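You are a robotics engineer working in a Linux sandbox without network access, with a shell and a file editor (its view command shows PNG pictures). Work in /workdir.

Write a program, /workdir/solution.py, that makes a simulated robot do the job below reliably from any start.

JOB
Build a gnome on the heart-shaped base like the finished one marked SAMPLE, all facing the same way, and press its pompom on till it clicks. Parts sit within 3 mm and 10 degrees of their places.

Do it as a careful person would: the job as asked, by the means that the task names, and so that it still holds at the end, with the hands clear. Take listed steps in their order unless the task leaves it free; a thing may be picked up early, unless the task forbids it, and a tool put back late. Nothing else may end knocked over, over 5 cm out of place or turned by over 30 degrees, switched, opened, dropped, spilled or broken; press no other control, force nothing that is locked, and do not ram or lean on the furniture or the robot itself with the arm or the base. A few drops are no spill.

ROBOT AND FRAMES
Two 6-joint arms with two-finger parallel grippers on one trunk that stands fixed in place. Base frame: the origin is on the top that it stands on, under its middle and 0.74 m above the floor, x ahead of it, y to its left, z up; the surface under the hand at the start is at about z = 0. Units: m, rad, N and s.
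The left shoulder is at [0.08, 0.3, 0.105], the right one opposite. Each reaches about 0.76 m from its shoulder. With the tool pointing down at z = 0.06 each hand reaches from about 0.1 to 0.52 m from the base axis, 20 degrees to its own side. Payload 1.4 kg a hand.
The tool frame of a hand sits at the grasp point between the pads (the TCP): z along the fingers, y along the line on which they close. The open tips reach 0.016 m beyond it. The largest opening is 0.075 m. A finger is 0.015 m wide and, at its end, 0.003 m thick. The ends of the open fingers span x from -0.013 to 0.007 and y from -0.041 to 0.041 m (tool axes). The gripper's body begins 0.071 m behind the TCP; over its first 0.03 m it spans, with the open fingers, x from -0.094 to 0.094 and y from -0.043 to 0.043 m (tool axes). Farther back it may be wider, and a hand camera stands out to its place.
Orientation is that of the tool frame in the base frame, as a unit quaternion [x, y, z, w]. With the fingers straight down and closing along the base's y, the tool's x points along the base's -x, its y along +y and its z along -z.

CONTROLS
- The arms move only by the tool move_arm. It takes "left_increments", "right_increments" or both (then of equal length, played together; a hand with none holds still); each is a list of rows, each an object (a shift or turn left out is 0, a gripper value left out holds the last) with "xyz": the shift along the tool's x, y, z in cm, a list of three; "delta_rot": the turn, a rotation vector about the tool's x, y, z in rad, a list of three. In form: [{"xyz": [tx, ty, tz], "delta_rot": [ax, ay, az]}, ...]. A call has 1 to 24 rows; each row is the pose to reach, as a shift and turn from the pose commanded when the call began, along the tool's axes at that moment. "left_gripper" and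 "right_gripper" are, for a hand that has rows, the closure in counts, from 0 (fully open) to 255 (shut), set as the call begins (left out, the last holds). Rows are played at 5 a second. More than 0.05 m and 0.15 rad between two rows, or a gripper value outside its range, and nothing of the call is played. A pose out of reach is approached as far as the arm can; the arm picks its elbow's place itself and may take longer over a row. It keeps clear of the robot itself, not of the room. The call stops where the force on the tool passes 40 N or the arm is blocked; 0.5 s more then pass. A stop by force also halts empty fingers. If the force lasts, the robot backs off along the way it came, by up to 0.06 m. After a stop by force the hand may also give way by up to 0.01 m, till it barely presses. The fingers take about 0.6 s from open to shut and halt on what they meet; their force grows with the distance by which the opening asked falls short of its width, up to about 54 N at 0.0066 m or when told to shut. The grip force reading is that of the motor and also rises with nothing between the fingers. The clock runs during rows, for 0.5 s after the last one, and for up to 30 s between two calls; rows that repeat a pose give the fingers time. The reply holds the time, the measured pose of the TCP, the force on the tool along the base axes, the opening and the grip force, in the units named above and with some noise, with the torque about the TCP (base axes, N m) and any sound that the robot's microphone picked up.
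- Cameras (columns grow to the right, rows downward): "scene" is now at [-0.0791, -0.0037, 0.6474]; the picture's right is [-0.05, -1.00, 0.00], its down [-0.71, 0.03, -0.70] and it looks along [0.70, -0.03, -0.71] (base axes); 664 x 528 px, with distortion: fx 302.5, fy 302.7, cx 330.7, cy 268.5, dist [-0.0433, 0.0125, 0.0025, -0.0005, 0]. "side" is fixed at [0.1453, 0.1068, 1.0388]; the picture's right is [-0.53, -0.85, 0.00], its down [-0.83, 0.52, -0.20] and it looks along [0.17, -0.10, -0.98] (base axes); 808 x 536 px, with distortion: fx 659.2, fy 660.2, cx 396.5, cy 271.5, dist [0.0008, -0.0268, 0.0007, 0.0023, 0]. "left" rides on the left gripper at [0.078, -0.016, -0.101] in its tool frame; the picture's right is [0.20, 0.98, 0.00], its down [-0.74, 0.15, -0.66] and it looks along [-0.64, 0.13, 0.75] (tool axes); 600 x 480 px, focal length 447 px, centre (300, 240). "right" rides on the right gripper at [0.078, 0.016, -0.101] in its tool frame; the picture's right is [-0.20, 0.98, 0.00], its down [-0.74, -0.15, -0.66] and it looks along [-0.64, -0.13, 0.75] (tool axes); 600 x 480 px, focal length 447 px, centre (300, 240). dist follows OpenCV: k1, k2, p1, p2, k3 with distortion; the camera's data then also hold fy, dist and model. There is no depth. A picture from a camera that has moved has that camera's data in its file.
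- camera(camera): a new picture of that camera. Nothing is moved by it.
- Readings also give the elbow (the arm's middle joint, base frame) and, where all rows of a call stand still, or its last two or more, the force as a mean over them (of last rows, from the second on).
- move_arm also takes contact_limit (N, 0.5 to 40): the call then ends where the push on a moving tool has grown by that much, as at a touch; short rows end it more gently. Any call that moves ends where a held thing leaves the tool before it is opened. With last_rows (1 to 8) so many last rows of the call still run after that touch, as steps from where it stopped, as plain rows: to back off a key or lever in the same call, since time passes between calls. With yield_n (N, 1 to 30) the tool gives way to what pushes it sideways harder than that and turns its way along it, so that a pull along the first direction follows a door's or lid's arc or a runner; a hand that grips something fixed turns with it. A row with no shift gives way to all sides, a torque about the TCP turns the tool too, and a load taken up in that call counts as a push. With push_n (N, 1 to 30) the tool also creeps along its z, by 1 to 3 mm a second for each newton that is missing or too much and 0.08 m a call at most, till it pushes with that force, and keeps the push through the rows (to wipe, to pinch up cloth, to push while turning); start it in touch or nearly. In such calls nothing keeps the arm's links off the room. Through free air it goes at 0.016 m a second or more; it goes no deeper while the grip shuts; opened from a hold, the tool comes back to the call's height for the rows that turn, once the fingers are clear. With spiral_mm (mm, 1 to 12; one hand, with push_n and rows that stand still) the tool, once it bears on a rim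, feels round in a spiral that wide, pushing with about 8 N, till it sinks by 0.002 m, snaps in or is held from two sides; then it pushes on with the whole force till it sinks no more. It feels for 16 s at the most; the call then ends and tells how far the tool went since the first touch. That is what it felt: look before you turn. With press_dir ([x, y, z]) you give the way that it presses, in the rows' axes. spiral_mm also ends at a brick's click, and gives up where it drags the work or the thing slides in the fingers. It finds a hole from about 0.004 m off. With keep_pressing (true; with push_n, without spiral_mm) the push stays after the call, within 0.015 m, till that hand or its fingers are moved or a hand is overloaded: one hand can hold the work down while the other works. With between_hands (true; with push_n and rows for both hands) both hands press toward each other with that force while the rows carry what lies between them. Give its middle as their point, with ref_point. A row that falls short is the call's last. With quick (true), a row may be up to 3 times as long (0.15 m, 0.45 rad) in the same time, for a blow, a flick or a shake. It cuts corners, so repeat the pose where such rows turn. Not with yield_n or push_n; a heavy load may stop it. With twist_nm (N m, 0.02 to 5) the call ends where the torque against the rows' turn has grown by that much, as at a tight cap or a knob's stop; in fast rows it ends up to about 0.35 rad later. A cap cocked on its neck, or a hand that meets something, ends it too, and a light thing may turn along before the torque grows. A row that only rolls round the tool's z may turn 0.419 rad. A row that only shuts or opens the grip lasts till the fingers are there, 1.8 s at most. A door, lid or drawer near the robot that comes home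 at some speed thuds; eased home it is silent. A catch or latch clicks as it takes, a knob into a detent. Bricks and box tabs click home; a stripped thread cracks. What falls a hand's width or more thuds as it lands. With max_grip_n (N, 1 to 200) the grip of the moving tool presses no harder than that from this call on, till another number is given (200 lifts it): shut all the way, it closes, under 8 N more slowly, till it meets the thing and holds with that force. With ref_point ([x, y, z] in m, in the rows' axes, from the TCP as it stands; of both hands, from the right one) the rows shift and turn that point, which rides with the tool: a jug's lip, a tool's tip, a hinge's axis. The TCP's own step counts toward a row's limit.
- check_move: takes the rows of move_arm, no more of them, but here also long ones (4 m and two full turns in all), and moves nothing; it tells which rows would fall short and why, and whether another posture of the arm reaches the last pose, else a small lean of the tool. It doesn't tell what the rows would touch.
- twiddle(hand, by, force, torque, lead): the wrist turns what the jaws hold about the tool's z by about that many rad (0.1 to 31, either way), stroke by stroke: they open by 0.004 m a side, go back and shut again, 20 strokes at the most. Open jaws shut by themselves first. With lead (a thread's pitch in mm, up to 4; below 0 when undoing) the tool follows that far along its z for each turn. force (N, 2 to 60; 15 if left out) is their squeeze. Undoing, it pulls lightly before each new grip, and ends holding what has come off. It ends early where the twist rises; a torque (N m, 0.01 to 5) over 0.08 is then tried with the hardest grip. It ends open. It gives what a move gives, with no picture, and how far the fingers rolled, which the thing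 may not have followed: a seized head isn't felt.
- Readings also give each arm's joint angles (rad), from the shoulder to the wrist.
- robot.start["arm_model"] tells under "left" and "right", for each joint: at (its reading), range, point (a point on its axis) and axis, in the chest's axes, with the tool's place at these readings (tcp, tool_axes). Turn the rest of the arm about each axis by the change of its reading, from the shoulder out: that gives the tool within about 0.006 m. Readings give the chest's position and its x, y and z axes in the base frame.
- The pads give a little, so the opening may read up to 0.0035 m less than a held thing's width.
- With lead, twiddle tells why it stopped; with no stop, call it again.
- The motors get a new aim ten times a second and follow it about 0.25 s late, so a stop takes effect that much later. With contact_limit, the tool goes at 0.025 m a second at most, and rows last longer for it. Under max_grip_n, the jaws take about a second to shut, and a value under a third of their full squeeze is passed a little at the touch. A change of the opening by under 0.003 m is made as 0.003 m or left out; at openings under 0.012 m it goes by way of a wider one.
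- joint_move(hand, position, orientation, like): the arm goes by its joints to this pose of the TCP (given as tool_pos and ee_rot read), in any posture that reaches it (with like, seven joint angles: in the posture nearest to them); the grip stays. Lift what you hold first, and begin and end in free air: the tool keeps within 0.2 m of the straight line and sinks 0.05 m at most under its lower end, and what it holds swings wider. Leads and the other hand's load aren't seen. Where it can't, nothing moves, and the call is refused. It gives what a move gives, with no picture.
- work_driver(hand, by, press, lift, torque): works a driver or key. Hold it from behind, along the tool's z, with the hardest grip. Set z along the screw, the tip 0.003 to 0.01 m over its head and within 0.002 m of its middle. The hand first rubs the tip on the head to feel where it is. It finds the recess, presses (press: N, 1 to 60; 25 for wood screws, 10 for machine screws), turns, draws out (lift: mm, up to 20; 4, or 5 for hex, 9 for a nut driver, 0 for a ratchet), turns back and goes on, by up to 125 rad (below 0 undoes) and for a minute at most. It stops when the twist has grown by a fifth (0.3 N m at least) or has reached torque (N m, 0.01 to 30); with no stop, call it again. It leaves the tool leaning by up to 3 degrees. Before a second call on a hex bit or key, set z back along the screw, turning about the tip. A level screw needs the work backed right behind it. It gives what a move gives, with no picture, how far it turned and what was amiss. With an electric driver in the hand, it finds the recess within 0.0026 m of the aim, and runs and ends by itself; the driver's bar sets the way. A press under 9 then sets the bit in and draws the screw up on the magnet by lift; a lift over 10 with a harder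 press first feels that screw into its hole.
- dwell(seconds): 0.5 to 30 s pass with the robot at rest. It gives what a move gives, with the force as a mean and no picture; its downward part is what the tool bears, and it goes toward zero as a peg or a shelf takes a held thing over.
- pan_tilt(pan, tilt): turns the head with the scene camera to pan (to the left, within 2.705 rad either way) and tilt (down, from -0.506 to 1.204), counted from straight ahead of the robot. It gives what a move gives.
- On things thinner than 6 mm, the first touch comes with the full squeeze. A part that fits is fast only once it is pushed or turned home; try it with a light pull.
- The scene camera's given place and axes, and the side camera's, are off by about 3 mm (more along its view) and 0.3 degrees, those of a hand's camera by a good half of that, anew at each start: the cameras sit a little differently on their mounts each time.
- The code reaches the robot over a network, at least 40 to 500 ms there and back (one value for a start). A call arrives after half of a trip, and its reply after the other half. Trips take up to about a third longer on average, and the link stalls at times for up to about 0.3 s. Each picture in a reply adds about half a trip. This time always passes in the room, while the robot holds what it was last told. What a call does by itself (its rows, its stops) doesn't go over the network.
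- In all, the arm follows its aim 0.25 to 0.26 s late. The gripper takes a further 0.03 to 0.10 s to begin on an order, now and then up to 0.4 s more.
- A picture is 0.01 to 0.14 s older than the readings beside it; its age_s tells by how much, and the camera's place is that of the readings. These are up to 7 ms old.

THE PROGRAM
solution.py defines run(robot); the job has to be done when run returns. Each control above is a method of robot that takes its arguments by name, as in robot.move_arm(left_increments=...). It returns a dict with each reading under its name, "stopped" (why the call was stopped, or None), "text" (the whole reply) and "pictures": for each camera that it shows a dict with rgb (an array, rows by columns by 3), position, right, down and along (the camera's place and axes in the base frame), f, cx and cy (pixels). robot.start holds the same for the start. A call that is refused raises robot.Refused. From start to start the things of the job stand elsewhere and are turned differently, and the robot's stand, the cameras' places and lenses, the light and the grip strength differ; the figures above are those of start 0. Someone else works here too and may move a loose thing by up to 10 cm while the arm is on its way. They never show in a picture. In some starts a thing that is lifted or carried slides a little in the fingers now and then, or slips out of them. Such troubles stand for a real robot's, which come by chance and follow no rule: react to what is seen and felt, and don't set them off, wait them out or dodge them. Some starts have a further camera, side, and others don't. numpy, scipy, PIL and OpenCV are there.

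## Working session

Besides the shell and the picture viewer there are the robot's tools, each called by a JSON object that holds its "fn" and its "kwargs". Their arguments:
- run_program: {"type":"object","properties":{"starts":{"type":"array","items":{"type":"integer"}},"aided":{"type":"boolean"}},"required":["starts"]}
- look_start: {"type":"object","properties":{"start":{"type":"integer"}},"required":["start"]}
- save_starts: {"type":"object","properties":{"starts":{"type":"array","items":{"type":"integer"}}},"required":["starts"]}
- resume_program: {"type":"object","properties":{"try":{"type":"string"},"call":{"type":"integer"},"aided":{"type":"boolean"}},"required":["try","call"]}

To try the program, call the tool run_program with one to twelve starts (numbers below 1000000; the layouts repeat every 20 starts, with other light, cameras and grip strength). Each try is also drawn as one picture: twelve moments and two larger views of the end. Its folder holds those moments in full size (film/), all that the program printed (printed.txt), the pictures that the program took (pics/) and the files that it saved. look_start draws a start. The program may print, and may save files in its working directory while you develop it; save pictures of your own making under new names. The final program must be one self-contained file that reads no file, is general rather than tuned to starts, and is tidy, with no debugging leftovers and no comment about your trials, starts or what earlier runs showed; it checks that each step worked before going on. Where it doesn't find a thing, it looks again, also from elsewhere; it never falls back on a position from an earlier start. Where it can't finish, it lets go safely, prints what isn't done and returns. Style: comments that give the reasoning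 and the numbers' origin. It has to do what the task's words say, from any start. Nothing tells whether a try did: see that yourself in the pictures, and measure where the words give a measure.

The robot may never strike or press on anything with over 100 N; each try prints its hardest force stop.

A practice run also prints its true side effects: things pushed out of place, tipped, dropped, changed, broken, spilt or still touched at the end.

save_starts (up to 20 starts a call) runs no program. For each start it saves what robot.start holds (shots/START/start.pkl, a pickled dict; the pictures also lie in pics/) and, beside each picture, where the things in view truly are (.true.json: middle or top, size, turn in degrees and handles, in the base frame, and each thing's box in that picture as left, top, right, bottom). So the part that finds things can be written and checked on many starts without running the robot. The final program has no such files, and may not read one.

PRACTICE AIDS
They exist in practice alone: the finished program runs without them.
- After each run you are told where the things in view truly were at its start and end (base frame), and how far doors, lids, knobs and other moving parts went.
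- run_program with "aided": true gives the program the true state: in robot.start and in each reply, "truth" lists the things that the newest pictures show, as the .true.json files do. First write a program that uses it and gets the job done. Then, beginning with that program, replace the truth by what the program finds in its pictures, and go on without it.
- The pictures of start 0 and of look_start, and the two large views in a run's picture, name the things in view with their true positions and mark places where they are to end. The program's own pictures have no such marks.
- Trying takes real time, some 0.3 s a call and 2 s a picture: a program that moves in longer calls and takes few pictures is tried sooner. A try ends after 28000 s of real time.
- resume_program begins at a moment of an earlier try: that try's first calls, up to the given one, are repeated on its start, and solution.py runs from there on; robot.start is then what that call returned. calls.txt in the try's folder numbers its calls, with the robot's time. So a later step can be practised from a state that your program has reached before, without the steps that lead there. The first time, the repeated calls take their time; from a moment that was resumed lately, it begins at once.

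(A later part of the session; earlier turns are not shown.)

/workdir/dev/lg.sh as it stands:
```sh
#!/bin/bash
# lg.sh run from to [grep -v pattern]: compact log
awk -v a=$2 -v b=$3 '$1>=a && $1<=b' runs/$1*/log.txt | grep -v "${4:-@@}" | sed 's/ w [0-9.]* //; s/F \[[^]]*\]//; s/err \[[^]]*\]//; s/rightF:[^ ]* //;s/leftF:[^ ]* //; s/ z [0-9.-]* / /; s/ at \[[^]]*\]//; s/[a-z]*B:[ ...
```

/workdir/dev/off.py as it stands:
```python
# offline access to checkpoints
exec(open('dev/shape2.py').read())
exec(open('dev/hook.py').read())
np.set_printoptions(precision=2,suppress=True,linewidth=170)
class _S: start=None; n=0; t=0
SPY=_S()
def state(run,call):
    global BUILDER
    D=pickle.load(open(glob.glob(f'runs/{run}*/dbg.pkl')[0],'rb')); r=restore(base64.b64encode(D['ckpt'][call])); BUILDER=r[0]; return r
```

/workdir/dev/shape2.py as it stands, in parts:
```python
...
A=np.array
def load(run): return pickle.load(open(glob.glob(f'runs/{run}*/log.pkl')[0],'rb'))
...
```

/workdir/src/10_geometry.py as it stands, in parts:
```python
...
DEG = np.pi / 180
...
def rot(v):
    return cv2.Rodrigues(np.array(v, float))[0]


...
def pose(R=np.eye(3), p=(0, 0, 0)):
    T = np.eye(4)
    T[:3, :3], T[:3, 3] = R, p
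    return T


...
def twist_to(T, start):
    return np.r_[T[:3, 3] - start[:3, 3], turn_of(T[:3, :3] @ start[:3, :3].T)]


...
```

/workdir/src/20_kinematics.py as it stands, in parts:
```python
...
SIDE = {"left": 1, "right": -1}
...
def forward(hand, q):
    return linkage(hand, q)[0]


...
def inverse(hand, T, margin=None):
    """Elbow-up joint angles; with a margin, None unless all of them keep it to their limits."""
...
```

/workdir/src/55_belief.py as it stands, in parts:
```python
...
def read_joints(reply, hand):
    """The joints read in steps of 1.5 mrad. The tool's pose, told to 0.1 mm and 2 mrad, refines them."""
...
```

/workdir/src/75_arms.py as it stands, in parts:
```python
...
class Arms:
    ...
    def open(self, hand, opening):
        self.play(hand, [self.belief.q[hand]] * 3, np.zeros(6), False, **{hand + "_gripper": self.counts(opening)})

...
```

```bash
cd /workdir && cat > dev/t50.py <<'E'
exec(open('dev/off.py').read())
np.set_printoptions(precision=1,suppress=True,linewidth=200,floatmode='fixed')
def cmd(run,n):
    D=pickle.load(open(glob.glob(f'runs/{run}*/dbg.pkl')[0],'rb')); C={h:forward(h,read_joints(D['start'],h)) for h in SIDE}
    prev=None
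    for k,a,r in D['moves']:
        h='left' if 'left_increments' in a else 'right'; Ts=[C[h]@pose(rot(x['delta_rot']),A(x['xyz'])/100) for x in a[h+'_increments']]; C[h]=Ts[-1]; q=read_joints(r,h)
        if k in n:
            qc=inverse(h,C[h]); e=twist_to(forward(h,q),C[h])
            print(k,h,len(Ts),'read',q/DEG,'dq mrad',None if qc is None else (q-qc)*1000,'miss',e[:3]*1000,e[3:]/DEG,'pos',A(r[h+'_tool_pos'])*1000,'F',r[h+'_wrist_force'],'j',np.round(r[h+'_joint angles'],3).tolist())
        if r['stopped']: C[h]=forward(h,q)
        if k-1 in n[:1]: pass
cmd('045_start37',list(range(91,106)))
cmd('045_start42',list(range(92,97)))
cmd('045_start43',list(range(80,86)))
E
python3 dev/t50.py; bash dev/lg.sh 045_start37 90 135 | cut -c1-220
```

```text
91 left 24 read [ -5.0 -23.4 102.5  73.1  96.1   8.1] dq mrad [ 5.7  6.7 -6.1 -9.5  5.6  5.4] miss [ 3.9 -0.2  1.3] [ 0.2 -0.5  0.1] pos [275.9 330.3 220.0] F [2.4, -1.5, 3.0] j [-0.087, -0.408, 0.0, 1.789, 1.276, 1.677, 0.141]
92 left 9 read [-21.9 -32.8 107.1  77.2  87.5  -4.1] dq mrad [  1.4   7.4  -5.0 -10.2   4.4   3.9] miss [3.3 1.7 1.1] [ 0.3 -0.4  0.2] pos [221.6 360.4 218.7] F [2.2, -1.5, 1.6] j [-0.382, -0.572, 0.0, 1.869, 1.347, 1.527, -0.072]
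93 right 24 read [59.3 20.0 90.0 28.7 91.0  1.0] dq mrad [ -1.8  -6.6 -17.9  12.1  -1.5  -8.1] miss [1.7 1.0 8.3] [ 0.5 -0.6  0.3] pos [310.3 117.3 116.0] F [1.1, 0.0, 1.5] j [1.035, 0.349, 0.0, 1.571, 0.501, 1.588, 0.017]
95 right 4 read [58.6 32.0 79.4 25.7 89.6 -0.0] dq mrad [  2.5 -14.1  10.5   9.7   4.8   5.3] miss [-2.9 -3.2  2.1] [-0.3  0.2 -0.3] pos [340.7 162.6  88.9] F [-2.9, -2.7, -0.2] j [1.023, 0.559, 0.0, 1.386, 0.449, 1.564, 0.0]
97 right 4 read [58.5 33.2 82.6 21.3 89.6 -0.0] dq mrad [  4.5  -8.8 -11.4   7.2   7.6   6.8] miss [-0.3  2.4  7.9] [ 0.6 -0.4 -0.3] pos [342.4 163.2  67.4] F [-0.5, 0.9, 1.2] j [1.021, 0.579, 0.0, 1.442, 0.372, 1.564, 0.0]
99 right 3 read [58.5 33.9 84.9 18.4 89.4 -0.0] dq mrad [ 4.7 -9.5 -9.5  6.5  7.2 10.5] miss [-0.6  2.5  7.6] [ 0.7 -0.3 -0.5] pos [341.4 163.0  52.1] F [-0.4, 0.0, 1.7] j [1.021, 0.592, 0.0, 1.482, 0.321, 1.56, 0.0]
101 right 4 read [58.5 33.9 85.9 17.2 89.4 -0.0] dq mrad [ 1.4  5.9 -9.4  7.9  2.4  3.1] miss [-0.1  0.8 -0.6] [-0.2  0.1 -0.1] pos [341.2 162.7  48.5] F [0.6, 1.4, 0.4] j [1.021, 0.592, 0.0, 1.501, 0.3, 1.56, 0.0]
102 right 9 read [58.6 33.9 85.9 17.3 89.4  0.0] dq mrad [ 2.3  6.6 -1.5  1.7  3.8  3.6] miss [-0.8  0.1 -3.1] [-0.3  0.2 -0.2] pos [340.8 162.6  48.4] F [-0.3, -0.7, 0.1] j [1.023, 0.592, 0.0, 1.499, 0.302, 1.56, 0.0]
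103 right 5 read [58.4 32.4 79.7 26.4 89.3 -0.1] dq mrad [ 4.3 31.8  5.5 11.3  6.5  5.6] miss [ -3.4  -2.6 -20.1] [-2.4  1.4 -0.2] pos [340.1 158.5  82.7] F [-0.1, 1.2, -3.2] j [1.019, 0.565, 0.0, 1.391, 0.461, 1.559, -0.002]
104 right 5 read [58.6 33.1 86.1 18.0 89.5  0.0] dq mrad [ 3.3 -6.9  2.2 13.8  5.2  3.2] miss [-2.5 -2.1  0.9] [-0.5  0.2 -0.1] pos [339.1 160.4  52.5] F [0.1, 0.6, 0.8] j [1.023, 0.579, 0.0, 1.503, 0.314, 1.562, 0.0]
105 right 9 read [58.7 33.7 86.4 17.0 89.4  0.0] dq mrad [  0.6 -14.6  -0.5   4.9   1.1  -0.1] miss [-0.1  0.1  7.1] [ 0.5 -0.3 -0.0] pos [339.2 161.9  47.7] F [-0.5, -1.1, 1.9] j [1.025, 0.588, 0.0, 1.508, 0.297, 1.56, 0.0]
92 right 5 read [ 66.9  52.5  57.7  21.7 107.3  14.3] dq mrad [  1.0   1.9 -14.6  17.3   2.9   1.9] miss [-0.3 -0.1  2.2] [-0.2  0.1 -0.1] pos [341.9 261.5  47.6] F [2.0, 1.8, 1.0] j [1.168, 0.918, 0.0, 1.007, 0.377, 1.873, 0.25]
93 right 9 read [ 67.0  52.6  57.7  21.5 107.3  14.3] dq mrad [ 1.2  4.4 -4.9  4.3  2.5  2.2] miss [-0.4  0.2 -1.3] [-0.2  0.1 -0.1] pos [341.7 262.7  47.8] F [-0.6, -1.6, -0.4] j [1.169, 0.918, 0.0, 1.007, 0.375, 1.873, 0.25]
94 right 5 read [ 66.8  52.6  50.2  30.7 107.2  14.2] dq mrad [ 2.0 33.4 11.3  8.9  3.5  3.5] miss [ -2.4  -3.5 -26.0] [-2.8  1.2 -0.2] pos [341.7 258.2  75.9] F [-0.1, 0.1, -2.9] j [1.166, 0.918, 0.0, 0.876, 0.536, 1.871, 0.248]
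95 right 5 read [ 66.8  52.2  58.1  21.8 107.2  14.3] dq mrad [-0.9 -2.4  2.4  9.4  0.4  1.7] miss [-0.3 -2.2 -0.9] [-0.4  0.3 -0.1] pos [341.8 260.2  48.2] F [1.7, 4.6, 1.4] j [1.168, 0.911, 0.0, 1.014, 0.38, 1.871, 0.25]
96 right 9 read [ 67.1  52.3  58.3  21.2 107.3  14.3] dq mrad [ -0.2 -17.5  -2.5   5.7   0.7  -0.4] miss [ 0.5  0.4 10.8] [ 0.7 -0.4 -0.0] pos [340.4 262.0  47.1] F [-1.2, -3.5, 2.9] j [1.171, 0.913, 0.0, 1.018, 0.37, 1.873, 0.25]
80 right 6 read [61.1 44.2 60.8 34.3 90.9  7.4] dq mrad [ 0.1 31.6 14.2  5.9  0.8  1.6] miss [ -2.2  -4.0 -23.9] [-2.6  1.5 -0.1] pos [337.6 209.2  78.5] F [0.7, -0.3, -2.7] j [1.066, 0.771, 0.0, 1.061, 0.6, 1.587, 0.129]
81 right 6 read [61.2 44.3 66.9 26.3 91.0  7.4] dq mrad [ -2.7  -3.6 -15.9  19.5  -1.0  -2.3] miss [ 1.3 -0.7  5.5] [-0.0 -0.0 -0.0] pos [339.3 213.9  54.9] F [2.1, 4.4, 0.8] j [1.068, 0.773, 0.0, 1.168, 0.459, 1.588, 0.129]
82 right 9 read [61.4 45.0 67.3 25.8 91.1  7.5] dq mrad [ -1.9 -10.5 -16.0  18.8  -1.7  -3.6] miss [1.2 0.2 9.5] [ 0.4 -0.3  0.1] pos [337.0 214.1  45.8] F [-0.3, -1.7, 2.1] j [1.072, 0.785, 0.0, 1.175, 0.45, 1.59, 0.131]
83 right 9 read [61.2 48.5 39.6 52.2 90.9  7.3] dq mrad [ 0.5 -8.8 22.5 -1.1  2.1  1.6] miss [-1.6 -2.8 -3.1] [-0.7  0.3 -0.1] pos [337.2 210.2 134.6] F [-6.2, -10.6, -5.3] j [1.068, 0.846, 0.0, 0.691, 0.911, 1.587, 0.127]
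84 right 9 read [61.5 45.1 67.5 24.8 91.1  7.5] dq mrad [ -1.7  -9.5 -13.9   0.8  -1.1  -3.0] miss [ 2.7  3.0 10.5] [ 1.1 -0.7  0.1] pos [338.4 216.9  46.8] F [2.8, 5.7, 4.1] j [1.072, 0.787, 0.0, 1.178, 0.433, 1.59, 0.131]
85 right 9 read [61.5 44.9 67.9 24.4 91.3  7.7] dq mrad [ -4.8   5.4 -16.0   2.2  -3.8  -5.7] miss [3.6 1.6 2.7] [ 0.4 -0.3  0.1] pos [338.4 216.8  47.1] F [2.5, 3.9, 1.3] j [1.072, 0.784, 0.0, 1.185, 0.426, 1.593, 0.134]
 90 206 look r base:.89/73/2 shoes:.77/200/2 
 90 206 == set shoes
 90 206 == CKPT fetch body
 90 206 == take body right cost 0.0az 60 pitch 42 (world pitch 42) turn 0.0
 92 218 move l 32 
 93 225 move r 23 
 94 225 look r body:.73/149/1 beard:.73/197/1 
 95 228 move r 3 
 96 228 look r body:.63/154/8 beard:.73/195/2 
 97 230 move r 3 
 98 230 look r body:.63/161/3 beard:.77/139/3 
 99 233 move r 2 
100 233 look r body:.84/145/5 beard:.80/81/0 
101 235 move r ..+-.. 
102 238 move r ...... 
104 242 TROUBLE the right arm met something
105 244 move r ...... 
106 248 move r 13 
108 257 move r 36 
109 257 survey wall 0.529 base:.85/140/1 base:263,-86,0/-100 sample:525,-328,0/-75 shoes:284,-76,20/-100 body:236,-431,171/175 beard:347,260,69/-89 no
109 257 == CKPT fetch body
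109 257 == CKPT insert body
110 264 move r 23 [body xy [0.9 0.2] (entry+4.4) rot [-1.3 -1.8 -0.3]]
112 272 move l 27 [body xy [0.8 -0.2] (entry+3.8) rot [-1.3 -1.9 -0.2]]
113 272 look r body:.89/125/2 base:.88/56/0 [body xy [0.2 -0.7] (entry+3.9) rot [-1.6 -2.0 -0.5]]
114 272 look l base:.83/153/3 body:.89/120/1 shoes:.82/238/1 [body xy [0.3 -0.8] (entry+3.8) rot [-1.6 -1.9 -0.3]]
115 275 move r 1 [body xy [-0.8 -0.5] (entry-2.6) rot [-0.7 -1.2 0.6]]
116 275 look r body:.91/125/0 base:.90/57/1 [body xy [-0.6 -0.3] (entry-2.7) rot [-0.7 -1.3 0.4]]
117 275 look l base:.84/149/0 body:.89/121/0 shoes:.80/237/0 [body xy [-0.6 -0.4] (entry-2.7) rot [-0.7 -1.3 0.4]]
118 278 move r .-...- [body xy [0.3 -0.0] (entry-3.0) rot [-0.3 -1.4 0.9]]
119 280 move r .-.... [body xy [0.5 -0.2] (entry-2.1) rot [0.1 -0.8 0.8]]
120 282 move r .-.-.. [body xy [0.3 -0.1] (entry-1.6) rot [0.5 -0.3 0.8]]
121 283 move r .-.... [body xy [0.9 -0.5] (entry-0.5) rot [0.8 0.1 0.8]]
122 285 move r .-.-.. [body xy [0.4 -0.1] (entry-0.1) rot [1.1 0.4 0.8]]
123 286 move r .-...+ [body xy [1.9 -1.3] (entry-0.5) rot [1.1 0.7 0.5]]
124 288 move r ..-..+ [body xy [1.8 -1.2] (entry-0.6) rot [1.1 0.7 0.5]]
125 289 move r ..-..+ [body xy [1.5 -1.5] (entry-0.9) rot [0.8 0.8 0.3]]
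126 290 move r ..-... [body xy [1.4 -1.0] (entry-1.5) rot [0.8 0.7 0.2]]
128 293 TROUBLE the right arm met something
129 294 move l 2 [body xy [0.5 -1.1] (entry-1.0) rot [0.8 0.9 0.3]]
130 297 move r ...... [body xy [0.9 -0.5] (entry-2.1) rot [0.8 0.7 0.1]]
131 299 move r 6 [body xy [0.4 -1.4] (entry+71.2) rot [0.2 0.3 0.3]]
133 306 move l 27 [body xy [0.2 -1.3] (entry+71.7) rot [0.2 0.3 0.3]]
135 313 move r 24 
```

```bash
cd /workdir && cat src/20_kinematics.py src/70_room.py
```

```text
# ---------------------------------------------------------------- arm kinematics
# Lengths and ranges are those of the robot's arm_model, read with the upper
# arm upright and the tool pointing down. Its third joint is a dummy and left out.

SIDE = {"left": 1, "right": -1}
OTHER = {"left": "right", "right": "left"}
JOINT_MIN = np.array([-2.583, -1.535, 0.035, -1.535, 0.035, -2.059])
JOINT_MAX = np.array([3.019, 2.059, 3.054, 1.535, 3.106, 2.059])
SHOULDER = np.array([0.02, 0, 0.105])
UPPER_ARM = 0.264
FOREARM = np.array([0.245, 0, 0.06])
WRIST_DROP = 0.074
WRIST_TO_TCP = np.array([0.044, 0, 0.1663])
TOOL_DOWN = np.diag([-1.0, 1, -1])


def arm_foot(hand):
    return np.array([0.06, 0.3 * SIDE[hand], 0])


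def attitude(azimuth, pitch):
    """Tool axes with the jaws closing level, the fingers leaning out of the vertical by `pitch`."""
    return rot_z(azimuth) @ rot_y(-pitch) @ TOOL_DOWN


def linkage(hand, q):
    """Tool pose, and a point on and the direction of each joint's axis."""
    s = SIDE[hand]
    plane = rot_z(-s * q[0])
    fore = q[1] + q[2] - np.pi / 2
    link = plane @ rot_y(fore + q[3] - np.pi / 2)
    shoulder = arm_foot(hand) + plane @ SHOULDER
    elbow = shoulder + plane @ rot_y(q[1])[:, 2] * UPPER_ARM
    wrist = elbow + plane @ rot_y(fore) @ FOREARM
    centre = wrist - link[:, 2] * WRIST_DROP
    flange = link @ rot_x(s * (q[4] - np.pi / 2))
    R = flange @ rot_z(s * q[5]) @ TOOL_DOWN
    points = np.array([arm_foot(hand), shoulder, elbow, wrist, centre, centre])
    axes = np.array([-s * UP, plane[:, 1], plane[:, 1], plane[:, 1], s * link[:, 0], s * flange[:, 2]])
    return pose(R, centre + R @ WRIST_TO_TCP), points, axes


def forward(hand, q):
    return linkage(hand, q)[0]


def jacobian(hand, q):
    T, points, axes = linkage(hand, q)
    return np.vstack([np.cross(axes, T[:3, 3] - points).T, axes.T])


def inverse(hand, T, margin=None):
    """Elbow-up joint angles; with a margin, None unless all of them keep it to their limits."""
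    s = SIDE[hand]
    centre = T[:3, 3] - T[:3, :3] @ WRIST_TO_TCP - arm_foot(hand)
    azimuth = np.arctan2(centre[1], centre[0])
    M = rot_z(-azimuth) @ T[:3, :3] @ TOOL_DOWN
    pitch = np.arctan2(M[0, 2], M[2, 2])
    side, roll = -np.arcsin(np.clip(M[1, 2], -1, 1)), np.arctan2(M[1, 0], M[1, 1])
    x = np.hypot(centre[0], centre[1]) - SHOULDER[0] + WRIST_DROP * np.sin(pitch)
    z = centre[2] - SHOULDER[2] + WRIST_DROP * np.cos(pitch)
    reach, length = np.hypot(x, z), norm(FOREARM)
    # A nearly stretched elbow turns much for a small step of the tool.
    if margin is not None and not 0.12 < reach < UPPER_ARM + length - 0.003 - 0.1 * margin:
        return None
    cosine = (UPPER_ARM ** 2 + reach ** 2 - length ** 2) / (2 * UPPER_ARM * reach)
    upper = np.arctan2(x, z) - np.arccos(np.clip(cosine, -1, 1))
    fore = (np.arctan2(x - UPPER_ARM * np.sin(upper), z - UPPER_ARM * np.cos(upper))
            - np.arctan2(FOREARM[0], FOREARM[2]))
    q = np.array([-s * azimuth, upper, fore - upper + np.pi / 2, pitch - fore + np.pi / 2,
                  s * side + np.pi / 2, s * roll])
    if margin is not None and (np.any(q < JOINT_MIN + margin) or np.any(q > JOINT_MAX - margin)):
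        return None
    return q


def weight_levers(hand, q):
    """Lever of the weight that hangs beyond each joint; the links bend in proportion to it."""
    T, points, axes = linkage(hand, q)
    masses = np.array([points[2], points[3], points[4] + 0.06 * T[:3, 2]])
    levers = np.zeros(6)
    for joint, first in ((1, 0), (2, 1), (3, 2), (4, 2)):
        levers[joint] = -axes[joint] @ np.cross(masses[first:].mean(0) - points[joint], UP)
    return levers


# ---------------------------------------------------------------- free room
# An arm is a cloud of spheres (x, y, z, radius). The fingers are exact; the rest is padded,
# the more the farther it is from them, so that one least clearance serves for all of it.

@lru_cache(32)
def hand_spheres(hand, opening):
    spheres = []
    for z in (15.6, 12, 8, 4, 0, -5, -11, -18, -26, -36, -48):
        low, high, inner, outer = (np.interp(-z, -FINGER[:, 0], FINGER[:, k]) for k in range(1, 5))
        spheres += [(x, side * (opening / MM / 2 + y), z, 0.4 + max(0, -z) / 25) for side in (1, -1)
                    for y in (inner, outer) for x in np.linspace(low, high, 3 + int(max(0, -z) / 15))]
    spheres += [(x, y, -73, 16) for x in np.linspace(-85, 10, 8) for y in np.linspace(-54, 54, 9)]
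    spheres += [(-44, 0, z, 40) for z in (-105, -135, -166)]
    # The camera, a cube of 26 mm, and its stalk.
    spheres += [(80, -16 * SIDE[hand], -106, 23)] + [(x, -16 * SIDE[hand], -108, 13) for x in (5, 25, 45)]
    return np.array(spheres) * MM


def link_spheres(hand, q):
    _, (foot, shoulder, elbow, wrist, centre, _), _ = linkage(hand, q)
    points = np.vstack([np.linspace(centre, wrist, 2), np.linspace(wrist, elbow, 6)[1:],
                        np.linspace(elbow, shoulder, 5)[1:], foot + np.outer((0.03, 0.07, 0.11), UP)])
    return np.c_[points, [0.068] * 2 + [0.047] * 9 + [0.065] * 3]


def spheres_at(T, spheres):
    return np.c_[put(T, spheres[:, :3]), spheres[:, 3]]


def gap(spheres, others):
    apart = cdist(spheres[:, :3], others[:, :3]) - others[:, 3]
    return apart.min(1) - spheres[:, 3]


def surface(name):
    """Some points on a thing, as spheres."""
    points = np.vstack([piece.points[::len(piece.points) // 40 + 1] for piece in MODELS[name]
                        if isinstance(piece, Solid)])
    return np.c_[points, np.zeros(len(points))]


# The head's mast, and the least x of the wall behind the table.
MAST = np.array([[-0.05, 0, z, 0.08] for z in np.arange(0, 0.7, 0.06)])
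FARTHEST = 0.67


class Room:
    """What one arm must keep clear of, as now believed. `touching` are things that it is meant to touch."""

    def __init__(self, belief, hand, opening=None, touching=(), loaded=True, other_q=None):
        self.belief, self.hand, other = belief, hand, OTHER[hand]
        self.own = self.cloud(hand, belief.opening[hand] if opening is None else opening, loaded)
        other_q = belief.q[other] if other_q is None else other_q
        self.other = np.vstack([spheres_at(belief.tool_at(other, other_q), self.cloud(other, belief.opening[other])),
                                link_spheres(other, other_q)])
        # The robot stops its arms short of each other by itself, so these keep 12 mm more.
        self.other = np.vstack([self.other + [0, 0, 0, 0.012], MAST])
        self.outposts = self.other[self.other[:, 3] > 0.03]
        self.things = [(MODELS[name], inv(belief.pose(name))) for name in belief.things()
                       if belief.root(name) is None and name not in touching]

    def cloud(self, hand, opening, loaded=True):
        back = inv(self.belief.pose(hand))
        return np.vstack([hand_spheres(hand, round(opening, 3))]
                         + [spheres_at(back @ self.belief.pose(name), surface(name))
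                            for name in self.belief.family(hand)[1:] if loaded])

    def clearance(self, postures):
        """The least distance to anything, for each posture."""
        hands = np.array([spheres_at(self.belief.tool_at(self.hand, q), self.own) for q in postures])
        links = np.array([link_spheres(self.hand, q) for q in postures])
        # The robot stops a hand up to 8 mm short of its own arm.
        own_arm = np.array([gap(hand[hand[:, 3] > 0.01], link[-6:]).min() for hand, link in zip(hands, links)]) - 0.008
        for hand, q in self.belief.barred:
            own_arm[(hand == self.hand) & (abs(np.array(postures) - q).max(1) < 0.08)] = -0.01
        spheres = np.concatenate([hands, links[:, :7]], 1).reshape(-1, 4)
        points = spheres[:, :3]
        free = np.min([points[:, 2], FARTHEST - points[:, 0], self.belief.wall - points[:, 1]], 0)
        for model, back in self.things:
            local = put(back, points)
            near = np.flatnonzero(norm(local[:, :2], 1) < 0.2)
            for piece in model:
                if isinstance(piece, Solid):
                    free[near] = np.minimum(free[near], piece.distance(local[near]))
        free -= spheres[:, 3]
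        near = np.flatnonzero(gap(spheres, self.outposts) < 0.13)
        free[near] = np.minimum(free[near], gap(spheres[near], self.other))
        return np.minimum(free.reshape(len(postures), -1).min(1), own_arm)

    def sweep(self, start, end):
        """How far the hand goes between two postures, counting its turn at a lever of 10 cm."""
        twist = twist_to(forward(self.hand, end), forward(self.hand, start))
        return norm(twist[:3]) + 0.1 * norm(twist[3:])

    def detours(self, q):
        """Postures above a given one and drawn back from it, leaning out as far as the wrist then has to."""
        T = forward(self.hand, q)
        back = unit((arm_foot(self.hand) - T[:3, 3]) * [1, 1, 0])
        for up, away in ((0.03, 0), (0.07, 0), (0.12, 0), (0.18, 0.02), (0.02, 0.07), (0.08, 0.08), (0.15, 0.12)):
            q = inverse(self.hand, shifted(T, up * UP + away * back))
            yield q.clip(JOINT_MIN + 0.1, JOINT_MAX - 0.1)

    def route(self, goal, wanted):
        """The shortest of some ways by straight lines in joint space that keeps clear, or None."""
        ends = [self.belief.q[self.hand], goal]
        at_ends = np.minimum(self.clearance(ends) - 1.5 * MM, wanted)
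        if at_ends[1] < -MM:
            return None
        postures = [ends[0], *self.detours(ends[0]), *self.detours(goal), parked(self.hand), goal]
        lengths = np.array([[self.sweep(a, b) + 0.03 for b in postures] for a in postures])

        def true_length(i, j):
            line = np.linspace(postures[i], postures[j], 3 + int(self.sweep(postures[i], postures[j]) / 0.012))
            # Close to its ends a way need be only about as clear as they are.
            needed = [min(wanted, *(room + 0.15 * self.sweep(q, end) for room, end in zip(at_ends, ends)))
                      for q in line]
            return lengths[i, j] if np.all(self.clearance(line) > needed) else np.inf

        found = shortest_path(lengths, true_length)
        return found and [postures[i] for i in found[1][1:]]


def parked(hand):
    """High and out to the side, where the arm hides nothing from the head. The left one stays short of any wall."""
    azimuth, spot = (0.3, (0.22, 0.36, 0.22)) if hand == "left" else (-0.65, (0.24, -0.44, 0.21))
    return inverse(hand, pose(attitude(azimuth, 0.5), spot))
```

```bash
cd /workdir && sed -n '/^ *252 .*take base/,/^ *305 /p' runs/045_start37/log.txt | cut -c1-200 | tail -40; cat dev/t48.py; cat dev/off.py
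```

```text
266  520 look l  base:0.73/48/1 beard:0.73/207/1 body:0.95/39/0 
267  523   move l 4 at [276 -56 127] err [-1.2 -0.6  1.8] F [2.6, -2.7, 1.4] w 8.8 
268  524   move l ...... at [276 -56 126] err [-0.1 -0.0 -0.2] F [1.2, -1.5, 0.6] w 39.8 
269  526   move l 4 at [276 -56 155] err [ 1.1  0.3 -1.3] F [-1.2, 0.0, -1.3] w 39.8 
270  526 look l  leftF:0.92/86/0 base:0.70/67/0 beard:0.80/163/1 
270  526 == CKPT fetch nose
270  526 == take nose right cost 0.9 w 19 az 150 pitch 30 (world pitch 32) turn 240
272  535   move l 25 at [208 358 214] err [-2.4 -0.1  0.6] F [1.0, -0.1, 0.7] w 39.8 
273  541   move r 19 at [142 -41  87] err [ 5.3  4.1 -4.5] F [1.6, 1.2, 2.1] w 75.0 
274  541 look r  rightF:0.92/88/0 nose:0.86/109/1 
275  544   move r 6 at [107 -15  58] err [ 2.8  2.2 -6.5] F [0.2, -0.1, 2.1] w 49.7 
276  544 look r  rightF:0.89/85/1 nose:0.87/149/2 
277  546   move r 2 at [106 -13  40] err [ 2.1  3.6 -4.6] F [0.1, 0.7, 0.6] w 49.7 
278  546 look r  rightF:0.85/85/0 nose:0.87/158/1 
279  548   move r 2 at [105 -14  26] err [ 1.1  3.1 -4.1] F [-0.2, -1.8, 1.3] w 49.7 
280  548 look r  rightF:0.85/85/0 nose:0.84/160/1 
281  551   move r +..++. at [104 -16  22] err [ 0.6  1.0 -3.8] F [-0.2, -1.6, 0.2] w 49.7 
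282  552   move r .-.+.. at [104 -15  22] err [ 0.9  1.4 -3.1] F [-0.1, 0.6, -0.3] w 49.7 
283  554   move r .-.+.. at [104 -15  22] err [ 0.9  1.4 -3.1] F [0.1, -0.8, 0.2] w 49.7 
284  555   move r .-.+.. at [104 -15  22] err [ 0.4  1.4 -3.0] F [-0.3, -0.7, -0.6] w 49.7 
285  556   move r .-.+.. at [104 -15  22] err [ 0.8  1.4 -3.1] F [-0.2, -1.0, 0.5] w 49.7 
286  558   move r .-.+.. at [104 -15  22] err [ 0.4  1.3 -2.9] F [-1.2, -1.5, -1.2] w 49.7 
287  559   move r .-.+.. at [104 -15  23] err [ 0.4  1.3 -2.8] F [-0.1, 0.0, -1.4] w 49.7 
288  561   move r .-.+.. at [104 -15  23] err [ 0.7  1.2 -2.7] F [0.0, 0.3, -1.0] w 49.7 
289  562   move r +-.+.. at [105 -15  23] err [ 0.3  1.4 -2.7] F [-0.1, -0.4, -2.2] w 49.7 
290  564   move r +-.+.- at [105 -15  23] err [ 0.8  1.7 -2.5] F [-0.5, -0.1, -0.1] w 49.7 
291  567   move r ...... at [105 -15  19] err [ 0.4  0.0 -4.3] F [-1.3, -2.6, 0.0] w 17.4 
292  569   move r 4 at [106 -12  59] err [ 2.7  2.8 -4.2] F [-0.3, 0.8, -1.8] w 17.3 
293  569 look r  nose:0.75/107/10 
293  569 TROUBLE no grip reaches the nose and its place
294  572   move l ...... at [206 358 214] err [-1.0  0.6  0.7] F [0.2, -1.1, 0.2] w 56.8 
295  575   move r ...... at [108  -9  58] err [ 0.3  3.1 -1.5] F [-0.7, -0.6, 0.8] w 17.4 
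296  578   move r 8 at [109 -10 162] err [ 2.2  2.0 -7.3] F [-1.2, -2.5, -1.3] w 17.4 
299  591   move r 53 at [ 238 -429  210] err [0.2 6.2 1.4] F [0.2, 0.2, 1.8] w 17.2 
300  591 survey wall 0.529 beardB:0.84/139/1 hatB:0.87/114/0 base:0.84/113/1 sample:0.73/132/0 base:262,-79,0/-75 sample:525,-328,0/-75 beardB:287,214,0/-89 hatB:278,-391,0/-106 shoes:278,-61,20/-75 b
300  591 == lay down right
301  598   move r 23 at [484 -97  55] err [ 2.9  4.4 -7.1] F [-5.5, -3.4, -1.8] w 17.2 
302  600   move r 4 at [483 -98  20] err [ 2.9  1.7 -2.0] F [4.6, 1.7, 0.3] w 17.2 
303  602   move r ...... at [484 -97  20] err [ 1.5  1.4 -0.2] F [-3.2, -2.7, -0.6] w 48.2 
305  605 TROUBLE the right arm met something
# replan at each fetch checkpoint of some runs
exec(open('dev/off.py').read())
import sys
from multiprocessing import Pool
def one(d):
    D=pickle.load(open(d+'/dbg.pkl','rb')); o=[]; done=set()
    for n in D['ckpt']:
        b,tag,name,_=state(d[5:],n)
        if tag=='fetch' and name not in done and not b.belief.root(name):
            done.add(name); p=plan_for(b.belief,name); o.append('%s:%s'%(name[:4],p and '%s%.1f'%(p.hand[0],p.cost)))
    return d[5:]+' '+' '.join(o)
print('\n'.join(Pool(2).map(one,sorted(glob.glob(f'runs/{sys.argv[1]}*')))))
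# offline access to checkpoints
exec(open('dev/shape2.py').read())
exec(open('dev/hook.py').read())
np.set_printoptions(precision=2,suppress=True,linewidth=170)
class _S: start=None; n=0; t=0
SPY=_S()
def state(run,call):
    global BUILDER
    D=pickle.load(open(glob.glob(f'runs/{run}*/dbg.pkl')[0],'rb')); r=restore(base64.b64encode(D['ckpt'][call])); BUILDER=r[0]; return r
```

```bash
cd /workdir && cat src/84_lookout.py src/82_regrip.py
```

```text
# ---------------------------------------------------------------- looking

# How far a thing may be off without notice: sliding in the fingers, standing free, or seated.
SLIDE = sigmas(3, 5)
NUDGE = sigmas((4, 4, 0.1), (0.05, 0.05, 4))
RATTLE = sigmas((0.4, 0.4, 4), (1, 1, 2))
# Pan and tilt of the head. The first view holds the whole table; the others are for looking again.
HEAD_VIEWS = ((-0.08, 0.9), (-0.5, 0.95), (0.35, 0.95), (0, 1.15), (-0.1, 0.7))


class Lookout:
    """Keeps the belief true by the cameras, and finds what is not where it was."""

    def __init__(self, robot):
        self.robot, self.belief = robot, Belief(robot.start)
        self.arms = Arms(robot, self.belief)
        self.latest = {hand: Picture(robot.start["pictures"][hand]) for hand in SIDE}
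        self.head_view, self.first_colours, self.acquainted, self.vain_searches = None, None, False, 0
        # Parts that are in place, that have yet to be seen again, and that were not where they should be.
        self.seated, self.unsure, self.lost = set(), set(SEAT), set()

    def picture(self, camera):
        return Picture(self.robot.camera(camera=camera)["pictures"][camera])

    def leeway(self, name):
        if name in self.seated:
            return RATTLE
        return SLIDE if self.belief.parent[name] in SIDE or name in self.belief.fallen else NUDGE

    def look(self, hand, *wanted):
        """Learn from a hand's camera. Gives the things that it shows where they are now believed."""
        belief, camera = self.belief, hand + " camera"
        picture = self.latest[hand] = self.picture(hand)
        if not belief.held(hand):
            belief.see(picture, camera, hand + " fingers")
        leeways = {name: self.leeway(name) for name in belief.things() if name != "stray"}
        seen = belief.see_all(picture, camera, leeways, wanted)
        self.unsure -= seen
        return seen

    def view(self, hand, name):
        return View(self.latest[hand], self.belief.pose(hand + " camera"), self.belief.screens(name))

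    def expect(self, hand, name):
        if name not in self.look(hand, name):
            self.lost.add(name)
            raise Trouble(f"the {hand} camera doesn't show the {name} where it should be")

    def watch(self, hand, names, focus, besides=(), others=(), near=None):
        """Bring an empty hand's camera to a view of some things, if possible one close to the posture `near`."""
        belief = self.belief
        near, room = belief.q[hand] if near is None else near, Room(belief, hand)
        views = viewpoints(belief, self.latest[hand], hand, names, focus, besides, others)
        views.sort(key=lambda view: 3 * room.sweep(view[1], near) - view[0])
        return any(self.arms.travel(hand, q, FULL_OPENING) for _, q in views[:6])

    def look_round(self, name, focus, count, besides=()):
        """Look at a thing from one new side after another. Yields the hand whose camera has just looked."""
        belief = self.belief
        hands = sorted((hand for hand in SIDE if not belief.held(hand)), key=lambda hand: norm(focus - arm_foot(hand)))
        for _ in range(count):
            hand = next((hand for hand in hands if self.watch(hand, [name], focus, besides)), None)
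            if hand is None:
                return
            self.look(hand, name)
            besides = [*besides, belief.pose(hand + " camera")[:3, 3]]
            yield hand

    def head_pictures(self):
        """Pictures from the head in one view after another, with the arms out of the way."""
        for view in HEAD_VIEWS:
            for hand in SIDE:
                self.arms.park(hand)
            if view != self.head_view:
                self.robot.pan_tilt(pan=view[0], tilt=view[1])
            picture = self.picture("scene")
            if view != self.head_view:
                self.belief.place("scene camera", None, picture.told, sigmas(4, 0.35))
            self.head_view = view
            yield picture

    def search(self, picture, camera, name):
        """After a search in vain the colours may be farther off."""
        before = self.first_colours.get(self.head_view) if name in SEAT and camera == "scene camera" else None
        return Search(self.belief, picture, camera, name, 1.4 ** (self.vain_searches % 3), before)

    def locate(self, picture, name):
        """Find a board, the base or the sample in the head's picture: where it was, or else anywhere."""
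        belief = self.belief
        if name in belief.local and belief.see(picture, "scene camera", name, NUDGE):
            return True
        T = self.search(picture, "scene camera", name).best()
        if T is None:
            return False
        for part, (board, spot) in STOCK.items():
            if board == name and name not in belief.local:
                belief.place(part, board, offset(spot), sigmas((1, 1, 0.2), (0.1, 0.1, 1)))
        belief.sight(name, "scene camera", T, sigmas((3, 3, 0.2), (0.05, 0.05, 4)))
        belief.see(picture, "scene camera", name)
        return True

    def survey(self):
        belief, missing = self.belief, FIXTURES
        for picture in self.head_pictures():
            missing = [name for name in missing if not self.locate(picture, name)]
            if self.first_colours is None and "beard board" not in missing:
                belief.wall = find_wall(belief, picture)
                self.first_colours = {self.head_view: self.search(picture, "scene camera", "base").colours}
            if not missing:
                return
        self.vain_searches += 1
        raise Trouble(f"the {' and the '.join(missing)} can't be found")

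    def acquaint(self):
        """Show each hand's camera some large things, from which the errors of its arm are first learnt."""
        for hand, names in (("left", ["beard board", "body", "shoes"]), ("right", ["hat board", "hat", "pompom"]),
                            ("right", ["sample"])):
            if self.watch(hand, names, self.belief.pose(names[0])[:3, 3] + 0.03 * UP):
                self.expect(hand, names[0])
        self.acquainted = True

    def sits(self, name):
        """Whether a part is in its place. The job allows 3 mm and 10 degrees; a ball's lean hardly shows."""
        T, centre = inv(seat_of(self.belief, name)) @ self.belief.pose(name), BALL_HEIGHT.get(name, 0) * MM * UP
        return (norm(put(T, centre) - centre) < 2.8 * MM and tilt_of(T) < (20 if name in BALL_HEIGHT else 8) * DEG
                and (name in ROUND or abs(yaw_of(T)) < 8 * DEG))

    def review(self):
        """Look at each part that is in doubt, from a second side if need be, and find those that are lost."""
        for name in SEAT:
            if name in self.unsure - self.lost:
                focus = put(self.belief.pose(name), CORES[name][0])
                if not any(name not in self.unsure for _ in self.look_round(name, focus, 2)):
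                    self.lost.add(name)
        for name in SEAT:
            if name in self.lost:
                self.find(name)

    def sightings(self, name, poses):
        """Lines of sight (from, to) along which something has a part's colour; the hands look behind things."""
        belief = self.belief
        for picture in self.head_pictures():
            search = self.search(picture, "scene camera", name)
            spots = search.blobs(poses)
            # In its stock or its place a part hardly stands out from what holds it, so those are tried in any case.
            spots[1:1] = [put(T, CORES[name][0]) for T in poses]
            yield from ((search.eye[:3, 3], spot) for spot in spots)
        for thing in FIXTURES:
            for hand in self.look_round(thing, belief.pose(thing)[:3, 3], 2):
                search = self.search(self.latest[hand], hand + " camera", name)
                yield from ((search.eye[:3, 3], spot) for spot in search.blobs(poses)[:1])

    def find(self, name):
        """Find a lost part, however it lies. It may also have dropped back into its stock, or into its place."""
        belief, tried = self.belief, []
        belief.remove(name)
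        self.seated.discard(name)
        poses = [belief.pose(parent) @ offset(spot) for parent, spot in (STOCK[name], SEAT[name])
                 if parent in self.seated or parent in FIXTURES]
        for origin, spot in self.sightings(name, poses):
            if all(norm(spot - other) > 0.02 for other in tried):
                tried.append(spot)
                if self.identify(name, origin, spot, poses):
                    self.lost.discard(name)
                    self.unsure.discard(name)
                    return
        self.vain_searches += 1
        raise Trouble(f"the {name} can't be found")

    def identify(self, name, origin, spot, poses):
        """Look closely at something seen along a line. If it is the part, learn how it lies."""
        belief, views = self.belief, []
        belief.place("stray", None, pose(p=spot - 0.012 * UP), np.zeros(6))
        for hand in self.look_round("stray", spot, 3, [origin]):
            views.append(self.view(hand, "stray"))
            if len(views) > 1:
                quality, fits = how_it_lies(belief, name, origin, spot, views, poses)
                # False fits reach 0.4. One that is only a little better needs the third view.
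                if quality > (0.58 if len(views) == 2 else 0.47):
                    break
        else:
            return False
        belief.remove("stray")
        belief.place(name, hand + " camera", inv(views[-1].eye) @ fits[-1], sigmas(1, 2))
        belief.hang(name, None)
        belief.fallen.add(name)
        if name in SPINS:
            belief.suspect(name)
            belief.spins[name] += sum(spin_evidence(name, T, view) for T, view in zip(fits, views))
            self.decide(name)
        # A flat part's height matters to the grip, and what it lies on tells that best.
        points = put(belief.pose(name), np.vstack([piece.points for piece in belief.model(name)]))
        afloat = (points[:, 2] - ground(belief, points[:, :2])).min()
        belief.local[name] = shifted(belief.local[name], -afloat * (abs(afloat) < 0.002) * UP)
        return True

    def decide(self, name, margin=SURE):
        """Settle a part's spin if the evidence on it is clear."""
        spin, lead = likeliest_spin(name, self.belief.spins[name])
        if lead >= margin:
            self.belief.respin(name, spin)
        return lead >= margin

    def examine(self, name):
        """Show a held part to the other hand's camera, from side after side, till its spin is clear."""
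        belief, holder = self.belief, self.belief.root(name)
        watcher = OTHER[holder]
        for count in range(6):
            posture, tool = showing(belief, self.latest[watcher], name)
            if posture is None:
                break
            self.arms.meet(holder, posture, tool, FULL_OPENING)
            # The holder's own camera has always the same view.
            for hand in (watcher,) if count else (holder, watcher):
                if name in self.look(hand, name):
                    belief.spins[name] += spin_evidence(name, belief.pose(name), self.view(hand, name))
            if self.decide(name):
                break
        # What never shows lies under a finger; the likeliest spin then says so.
        if name in belief.spins:
            self.decide(name, 0)
        self.look(watcher, name)
        self.arms.park(watcher)


# ---------------------------------------------------------------- from hand to hand
# A part that has fallen over, or lies awkwardly, is picked up by any pinch that reaches it.
# It is then passed between the hands until one has it by a grip to set it with.

# The jaws open this much wider than the part, and a hand comes in along its fingers from this far.
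SNUG = 0.016
RUN_IN = 0.07


def diameters(width, height):
    return [(width, (0, 0, height), (x, y, 0)) for x, y in circle(1, corners=12)[:6]]


# Lines between two opposite faces of each part: width, middle and direction.
PINCH_LINES = {
    "shoes": [(42, (0, 0, 8), (1, 0, 0)), (56.4, (0, -28, 6), (1, 0, 0))]
    + [(16, (x, y, 8), UP) for x, y in ((0, 13), (12, 6), (-12, 6))],
    "body": diameters(55, 16) + diameters(49, 40) + [(55, (x, y, 27.5), UP) for x, y in circle(13, corners=4)],
    "beard": [(45.1, (0, 0, 6), (1, 0, 0)), (39.2, (0, -20, 4.4), (1, 0, 0))]
    + [(12, (x, y, 6), UP) for x, y in ((0, 14), (13, 5), (-13, 5))],
    "nose": [(19, (0, 0, 16), across) for across in directions(36)[:18]] + diameters(4.9, 3),
    "stake": [(12.1, (0, 0, 45), (1, 0, 0)), (54.2, (0, 0, 89), (1, 0, 0)), (4, (0, 0, 40), (0, 1, 0)),
              (4.2, (0, 0, 76), (0, 1, 0))],
    "hat": diameters(44.5, 11) + diameters(35, 34),
    "pompom": [(24.9, (0, 0, 11.5), across) for across in directions(36)[:18]],
}
# Where such a line meets the pads, with a cost: flat parts and the nose's peg may get only a corner of the tips.
PINCH_PADS = [(0, (0.3, 0, 12)), (0.2, (0.3, 0, 13.5)), (0.4, (3.5, 0, 13.5)), (0.4, (-3.5, 0, 13.5))]


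def backed(T, distance):
    """A tool's pose drawn back along its fingers."""
    return shifted(T, -distance * T[:3, 2])


def solids_gap(model, spheres):
    return min((piece.distance(spheres[:, :3]) - spheres[:, 3]).min() for piece in model if isinstance(piece, Solid))


@lru_cache(None)
def pinches(name):
    """Grips on each of those lines, from all round, by which a hand meets no other bit of the part."""
    found = []
    for (width, middle, across), side, angle in product(PINCH_LINES[name], (1, -1), range(0, 360, 18)):
        R = pointing(side * np.array(across), angle * DEG)[:, [1, 2, 0]]
        for cost, pad in PINCH_PADS[:1 if name in ROUND and width > 6 else None]:
            grip = Grip(cost, pose(R, (middle - R @ pad) * MM), width * MM)
            stages = product(SIDE, ((0, grip.width + 0.003), (0.015, opening_for(grip.width, SNUG))))
            if all(solids_gap(MODELS[name], spheres_at(backed(grip.pose, back), hand_spheres(hand, opening))) > 0
                   for hand, (back, opening) in stages):
                found.append(grip)
    return found


def hands_gap(giver, one, other):
    """The least room between the hands while the taker comes in and shuts and the giver opens and leaves."""
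    least = np.inf
    for backs in ((None, None), (None, 0), (0, None), (None, 0.012), (0.012, None), (None, 0.03), (0.03, None)):
        hands = [(hand, grip.pose, grip.width) if back is None else (hand, backed(grip.pose, back), opening_for(grip.width, SNUG))
                 for hand, grip, back in zip((giver, OTHER[giver]), (one, other), backs)]
        for (_, T, opening), (hand, U, width) in (hands, hands[::-1]):
            least = min(least, solids_gap(hand_model(opening), spheres_at(inv(T) @ U, hand_spheres(hand, width))))
        least = min(least, gap(*(spheres_at(T, hand_spheres(hand, width)) for hand, T, width in hands)).min())
        if least < MM:
            break
    return least


@lru_cache(None)
def offerings(hand):
    """Postures that hold a hand out over the middle of the table, turned every way that it can draw back from."""
    spots = np.random.default_rng(0).uniform((0.2, -0.12, 0.14), (0.42, 0.12, 0.3), (300, 16, 3))
    poses = [pose(pointing(z, roll * np.pi / 8), spot)
             for z, row in zip(directions(300), spots) for roll, spot in enumerate(row)]
    found = [(inverse(hand, T, 0.2), inverse(hand, backed(T, RUN_IN), 0.1), T) for T in poses]
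    return [(q, back, T) for q, back, T in found if q is not None and back is not None]


def meeting(belief, giver, far, near=None):
    """(cost, the giver's posture) from which the other hand can come to the pose `far`, clear
    of everything, and on to the pose `near`. Both poses are in the frame of the giver's tool."""
    taker, options = OTHER[giver], []
    for q, back, T in offerings(giver):
        postures = [inverse(taker, T @ far, 0.15)]
        if postures[0] is not None and near is not None:
            postures.append(inverse(taker, T @ near, 0.15))
        if postures[-1] is not None:
            options.append((strain([q, *postures], 1) + 3 * T[2, 3], q, back))
    for cost, q, back in sorted(options, key=lambda option: option[0])[:12]:
        met = belief.supposing(postures={giver: q, taker: parked(taker)})
        postures = [met.joints_for(taker, met.pose(giver) @ T, 0.05) for T in (far, far if near is None else near)]
        if (all(p is not None for p in postures) and Room(met, giver).clearance([q, back]).min() > 0.02
                and Room(met, taker).clearance(postures[:1])[0] > 0.006
                and Room(met, taker, other_q=parked(giver)).clearance(postures).min() > 0.015):
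            return cost, q
    return np.inf, None


def showing(belief, lens, name):
    """The holder's posture, and the other tool's pose in its tool frame, that best test a part's likelier spins."""
    holder, T, odds = belief.root(name), belief.pose(name), np.exp(belief.spins[name] - belief.spins[name].max())
    focus, back, mount = put(T, CORES[name][0]), inv(belief.pose(holder)), belief.local[OTHER[holder] + " camera"]
    spins = [T @ SPINS[name][k] for k in np.random.default_rng(0).choice(len(odds), 16, p=odds / odds.sum())]
    screens = [(belief.model(holder + " fingers"), belief.pose(holder), 1.2 * MM)]

    def shown(way):
        view = View(lens, aiming(pointing(way), focus, 0.2, 0), screens)
        return sum(len(tell_points(name, spin, view)[0]) for spin in spins)

    for way in sorted(directions(80), key=lambda way: -shown(way))[:20]:
        tools = [back @ aiming(pointing(way, roll * np.pi / 3), focus, 0.22, 0.15) @ inv(mount) for roll in range(6)]
        (cost, posture), tool = min(((meeting(belief, holder, tool), tool) for tool in tools), key=lambda met: met[0][0])
        if cost < np.inf:
            return posture, tool
    return None, None


def ways_to_begin(belief, name):
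    """A plan for each hand and pinch that can pick a part up as it lies."""
    plans = []
    for hand in SIDE:
        alone = belief.supposing(postures={OTHER[hand]: parked(OTHER[hand])})
        for grip in pinches(name) + HANDLING[name].grips:
            R, opening, away = belief.pose(name)[:3, :3] @ grip.pose[:3, :3], opening_for(grip.width, SNUG), -grip.pose[:3, 2]
            if R[2, 2] < -0.4:
                # The tips may graze what the part lies on. Jaws that close aslant would tip it.
                cost = taking_cost(Room(alone, hand, opening), name, grip, away, 0.0025 if name in ("nose", "stake") else 0)
                plans.append(Plan(cost + grip.cost / 2 + abs(R[2, 1]), hand, grip, opening, away))
    return ranked(plans)


def thinned(items, count):
    return [items[k] for k in np.random.default_rng(0).permutation(len(items))[:count]]


def plan_regrip(belief, name):
    """The next step on the cheapest way from hand to hand: picking the part up, or taking it over. Or None."""
    holder = belief.root(name)
    if holder:
        begins = [Plan(0, holder, grip_held(belief, name), 0)]
    else:
        begins = ways_to_begin(belief, name)[:50]
    between = [Plan(0, hand, grip, opening_for(grip.width, SNUG), -grip.pose[:3, 2])
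               for hand in SIDE for grip in thinned(pinches(name), 70)]
    ends = ways_to_end(belief, name)[:60]
    nodes, meetings = [None, *begins, *between, *ends], {}
    # A handover costs 3, and more the less the hands come from opposite sides.
    aways, hands = np.array([-plan.grip.pose[:3, 2] for plan in nodes[1:]]), np.array([plan.hand for plan in nodes[1:]])
    lengths = np.full((len(nodes) + 1,) * 2, np.inf)
    lengths[1:-1, 1:-1] = np.where((aways @ aways.T < 0) & (hands[:, None] != hands), 4 + aways @ aways.T, np.inf)
    lengths[0, 1:1 + len(begins)] = [1 + plan.cost for plan in begins]
    lengths[len(nodes) - len(ends):-1, -1] = [1 + plan.cost for plan in ends]

    def true_length(i, j):
        if i == 0 or j == len(nodes):
            return lengths[i, j]
        giver, one, other = nodes[i].hand, nodes[i].grip, nodes[j].grip
        room = hands_gap(giver, one, other)
        if room < MM:
            return np.inf
        near, holding = inv(one.pose) @ other.pose, belief.supposing({name: inv(one.pose)}, parent=giver)
        cost, meetings[i, j] = meeting(holding, giver, backed(near, RUN_IN), near)
        return lengths[i, j] + max(0, 3 - room / MM) if cost < np.inf else np.inf

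    found = shortest_path(lengths, true_length)
    if found is None:
        return None if holder else cheapest(begins)
    first, second = found[1][1:3]
    return nodes[second]._replace(meeting=meetings[first, second]) if holder else nodes[first]
```

```bash
cd /workdir && cat > dev/t51.py <<'E'
exec(open('dev/off.py').read())
import sys
for d in sorted(glob.glob(f'runs/{sys.argv[1]}*')):
    D=pickle.load(open(d+'/dbg.pkl','rb')); o=[]
    for h in SIDE:
        R=[(n,r) for n,a,r in D['moves'] if h+'_increments' in a and r.get('free')]
        off=A([r['off'] for n,r in R]); dq=A([read_joints(r,h)-r['goal'] for n,r in R]); L=A([r['lag'] for n,r in R])
        o.append('%s off %2.0fmm %.1fdeg dq %s offs %s fr %s'%(h[0],abs(off[:,:3]).max()*1000,abs(off[:,3:]).max()/DEG,np.round(abs(dq).max(0)*1000).astype(int),np.round(L[-1,:,0]*1000).astype(int),np.round(L[-1,:,1],1)))
    print(d[5:]); print('  '+'\n  '.join(o))
E
python3 dev/t51.py 045
```

```text
045_start37
  l off  8mm 1.3deg dq [12 19 30 17 11 20] offs [ -2   8 -10   6   2   2] fr [0.90 1.00 1.00 0.90 1.10 1.00]
  r off 19mm 2.1deg dq [148  71 141 101 121 103] offs [  3   7 -11  -9  -8  15] fr [0.90 1.30 0.90 1.20 0.90 1.10]
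045_start40
  l off 11mm 1.4deg dq [15  9 15 14 14 15] offs [-1  5 -5  1 -1  2] fr [1.10 1.00 1.10 1.10 1.10 0.90]
  r off 13mm 1.7deg dq [10 11 21 20 10 11] offs [ 2  2  1  5 -2 -2] fr [1.20 1.00 1.10 1.00 0.90 1.10]
045_start41
  l off  8mm 1.1deg dq [12 17 11 14  8 10] offs [ 2  0 -4  3  2  1] fr [1.00 0.90 1.10 1.00 1.00 1.00]
  r off 19mm 2.0deg dq [10  8 17 20  8 11] offs [ 3  2 -3  6  3  6] fr [1.10 0.90 1.00 1.20 1.00 0.90]
045_start42
  l off 16mm 1.3deg dq [ 9  9 19 16  9 11] offs [-3 -5  3  3 -5 -1] fr [1.10 1.00 1.00 1.00 1.00 1.00]
  r off 19mm 2.5deg dq [26 34 29 19 23 22] offs [-15   0 -15   9 -15 -15] fr [1.10 1.10 1.00 0.80 1.10 1.20]
045_start43
  l off 12mm 1.9deg dq [16 28 26 20 12 21] offs [0 1 2 0 7 5] fr [0.80 1.20 0.90 0.90 1.20 0.80]
  r off 13mm 2.1deg dq [27 18 73 32 22 28] offs [ 2  2 -1  2  2  0] fr [0.80 1.10 1.10 1.00 1.10 1.10]
045_start44
  l off 11mm 1.7deg dq [10 17 26 21  9  6] offs [ 3  1 -1  3  4  2] fr [1.10 1.10 0.90 1.00 1.10 1.00]
  r off 18mm 1.9deg dq [11  9 10 15  8 10] offs [-1 -1  2  1 -7 -8] fr [1.20 1.00 1.00 1.10 1.00 1.00]
045_start45
  l off  9mm 1.0deg dq [15  7 10 11 10 14] offs [-2  1  0  1 -3 -3] fr [1.20 0.90 1.00 0.90 0.90 0.90]
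  r off 13mm 1.9deg dq [ 9 18 21 22  8 11] offs [ 1 -3  3  4  2  3] fr [0.90 1.00 1.00 1.20 1.10 1.00]
045_start46
  l off 16mm 1.9deg dq [ 9  9 19 11 11 10] offs [  4   1 -10  11   0   0] fr [1.10 1.00 1.00 0.90 1.10 1.00]
  r off 10mm 1.7deg dq [19 27 21 14 13 18] offs [ 0 -1  2  3  1  2] fr [1.30 1.00 0.90 0.90 1.10 1.10]
045_start47
  l off  8mm 1.3deg dq [10 13 19 19 10 10] offs [-2 -2  2  0 -2 -5] fr [1.30 1.00 1.00 1.00 1.20 0.90]
  r off 20mm 1.9deg dq [10 11 12 18 12 11] offs [ 1  4  0  5 -3  1] fr [1.00 0.90 0.90 1.10 1.10 1.10]
045_start48
  l off  9mm 1.6deg dq [14 11 23 18 18 14] offs [-4  1 -3  8 -6 -1] fr [1.20 1.00 1.00 0.80 1.10 1.00]
  r off  8mm 1.1deg dq [ 5  9  9 13  8  7] offs [ 1 -1  0  4 -4  2] fr [1.00 1.00 1.00 1.00 1.00 1.00]
```

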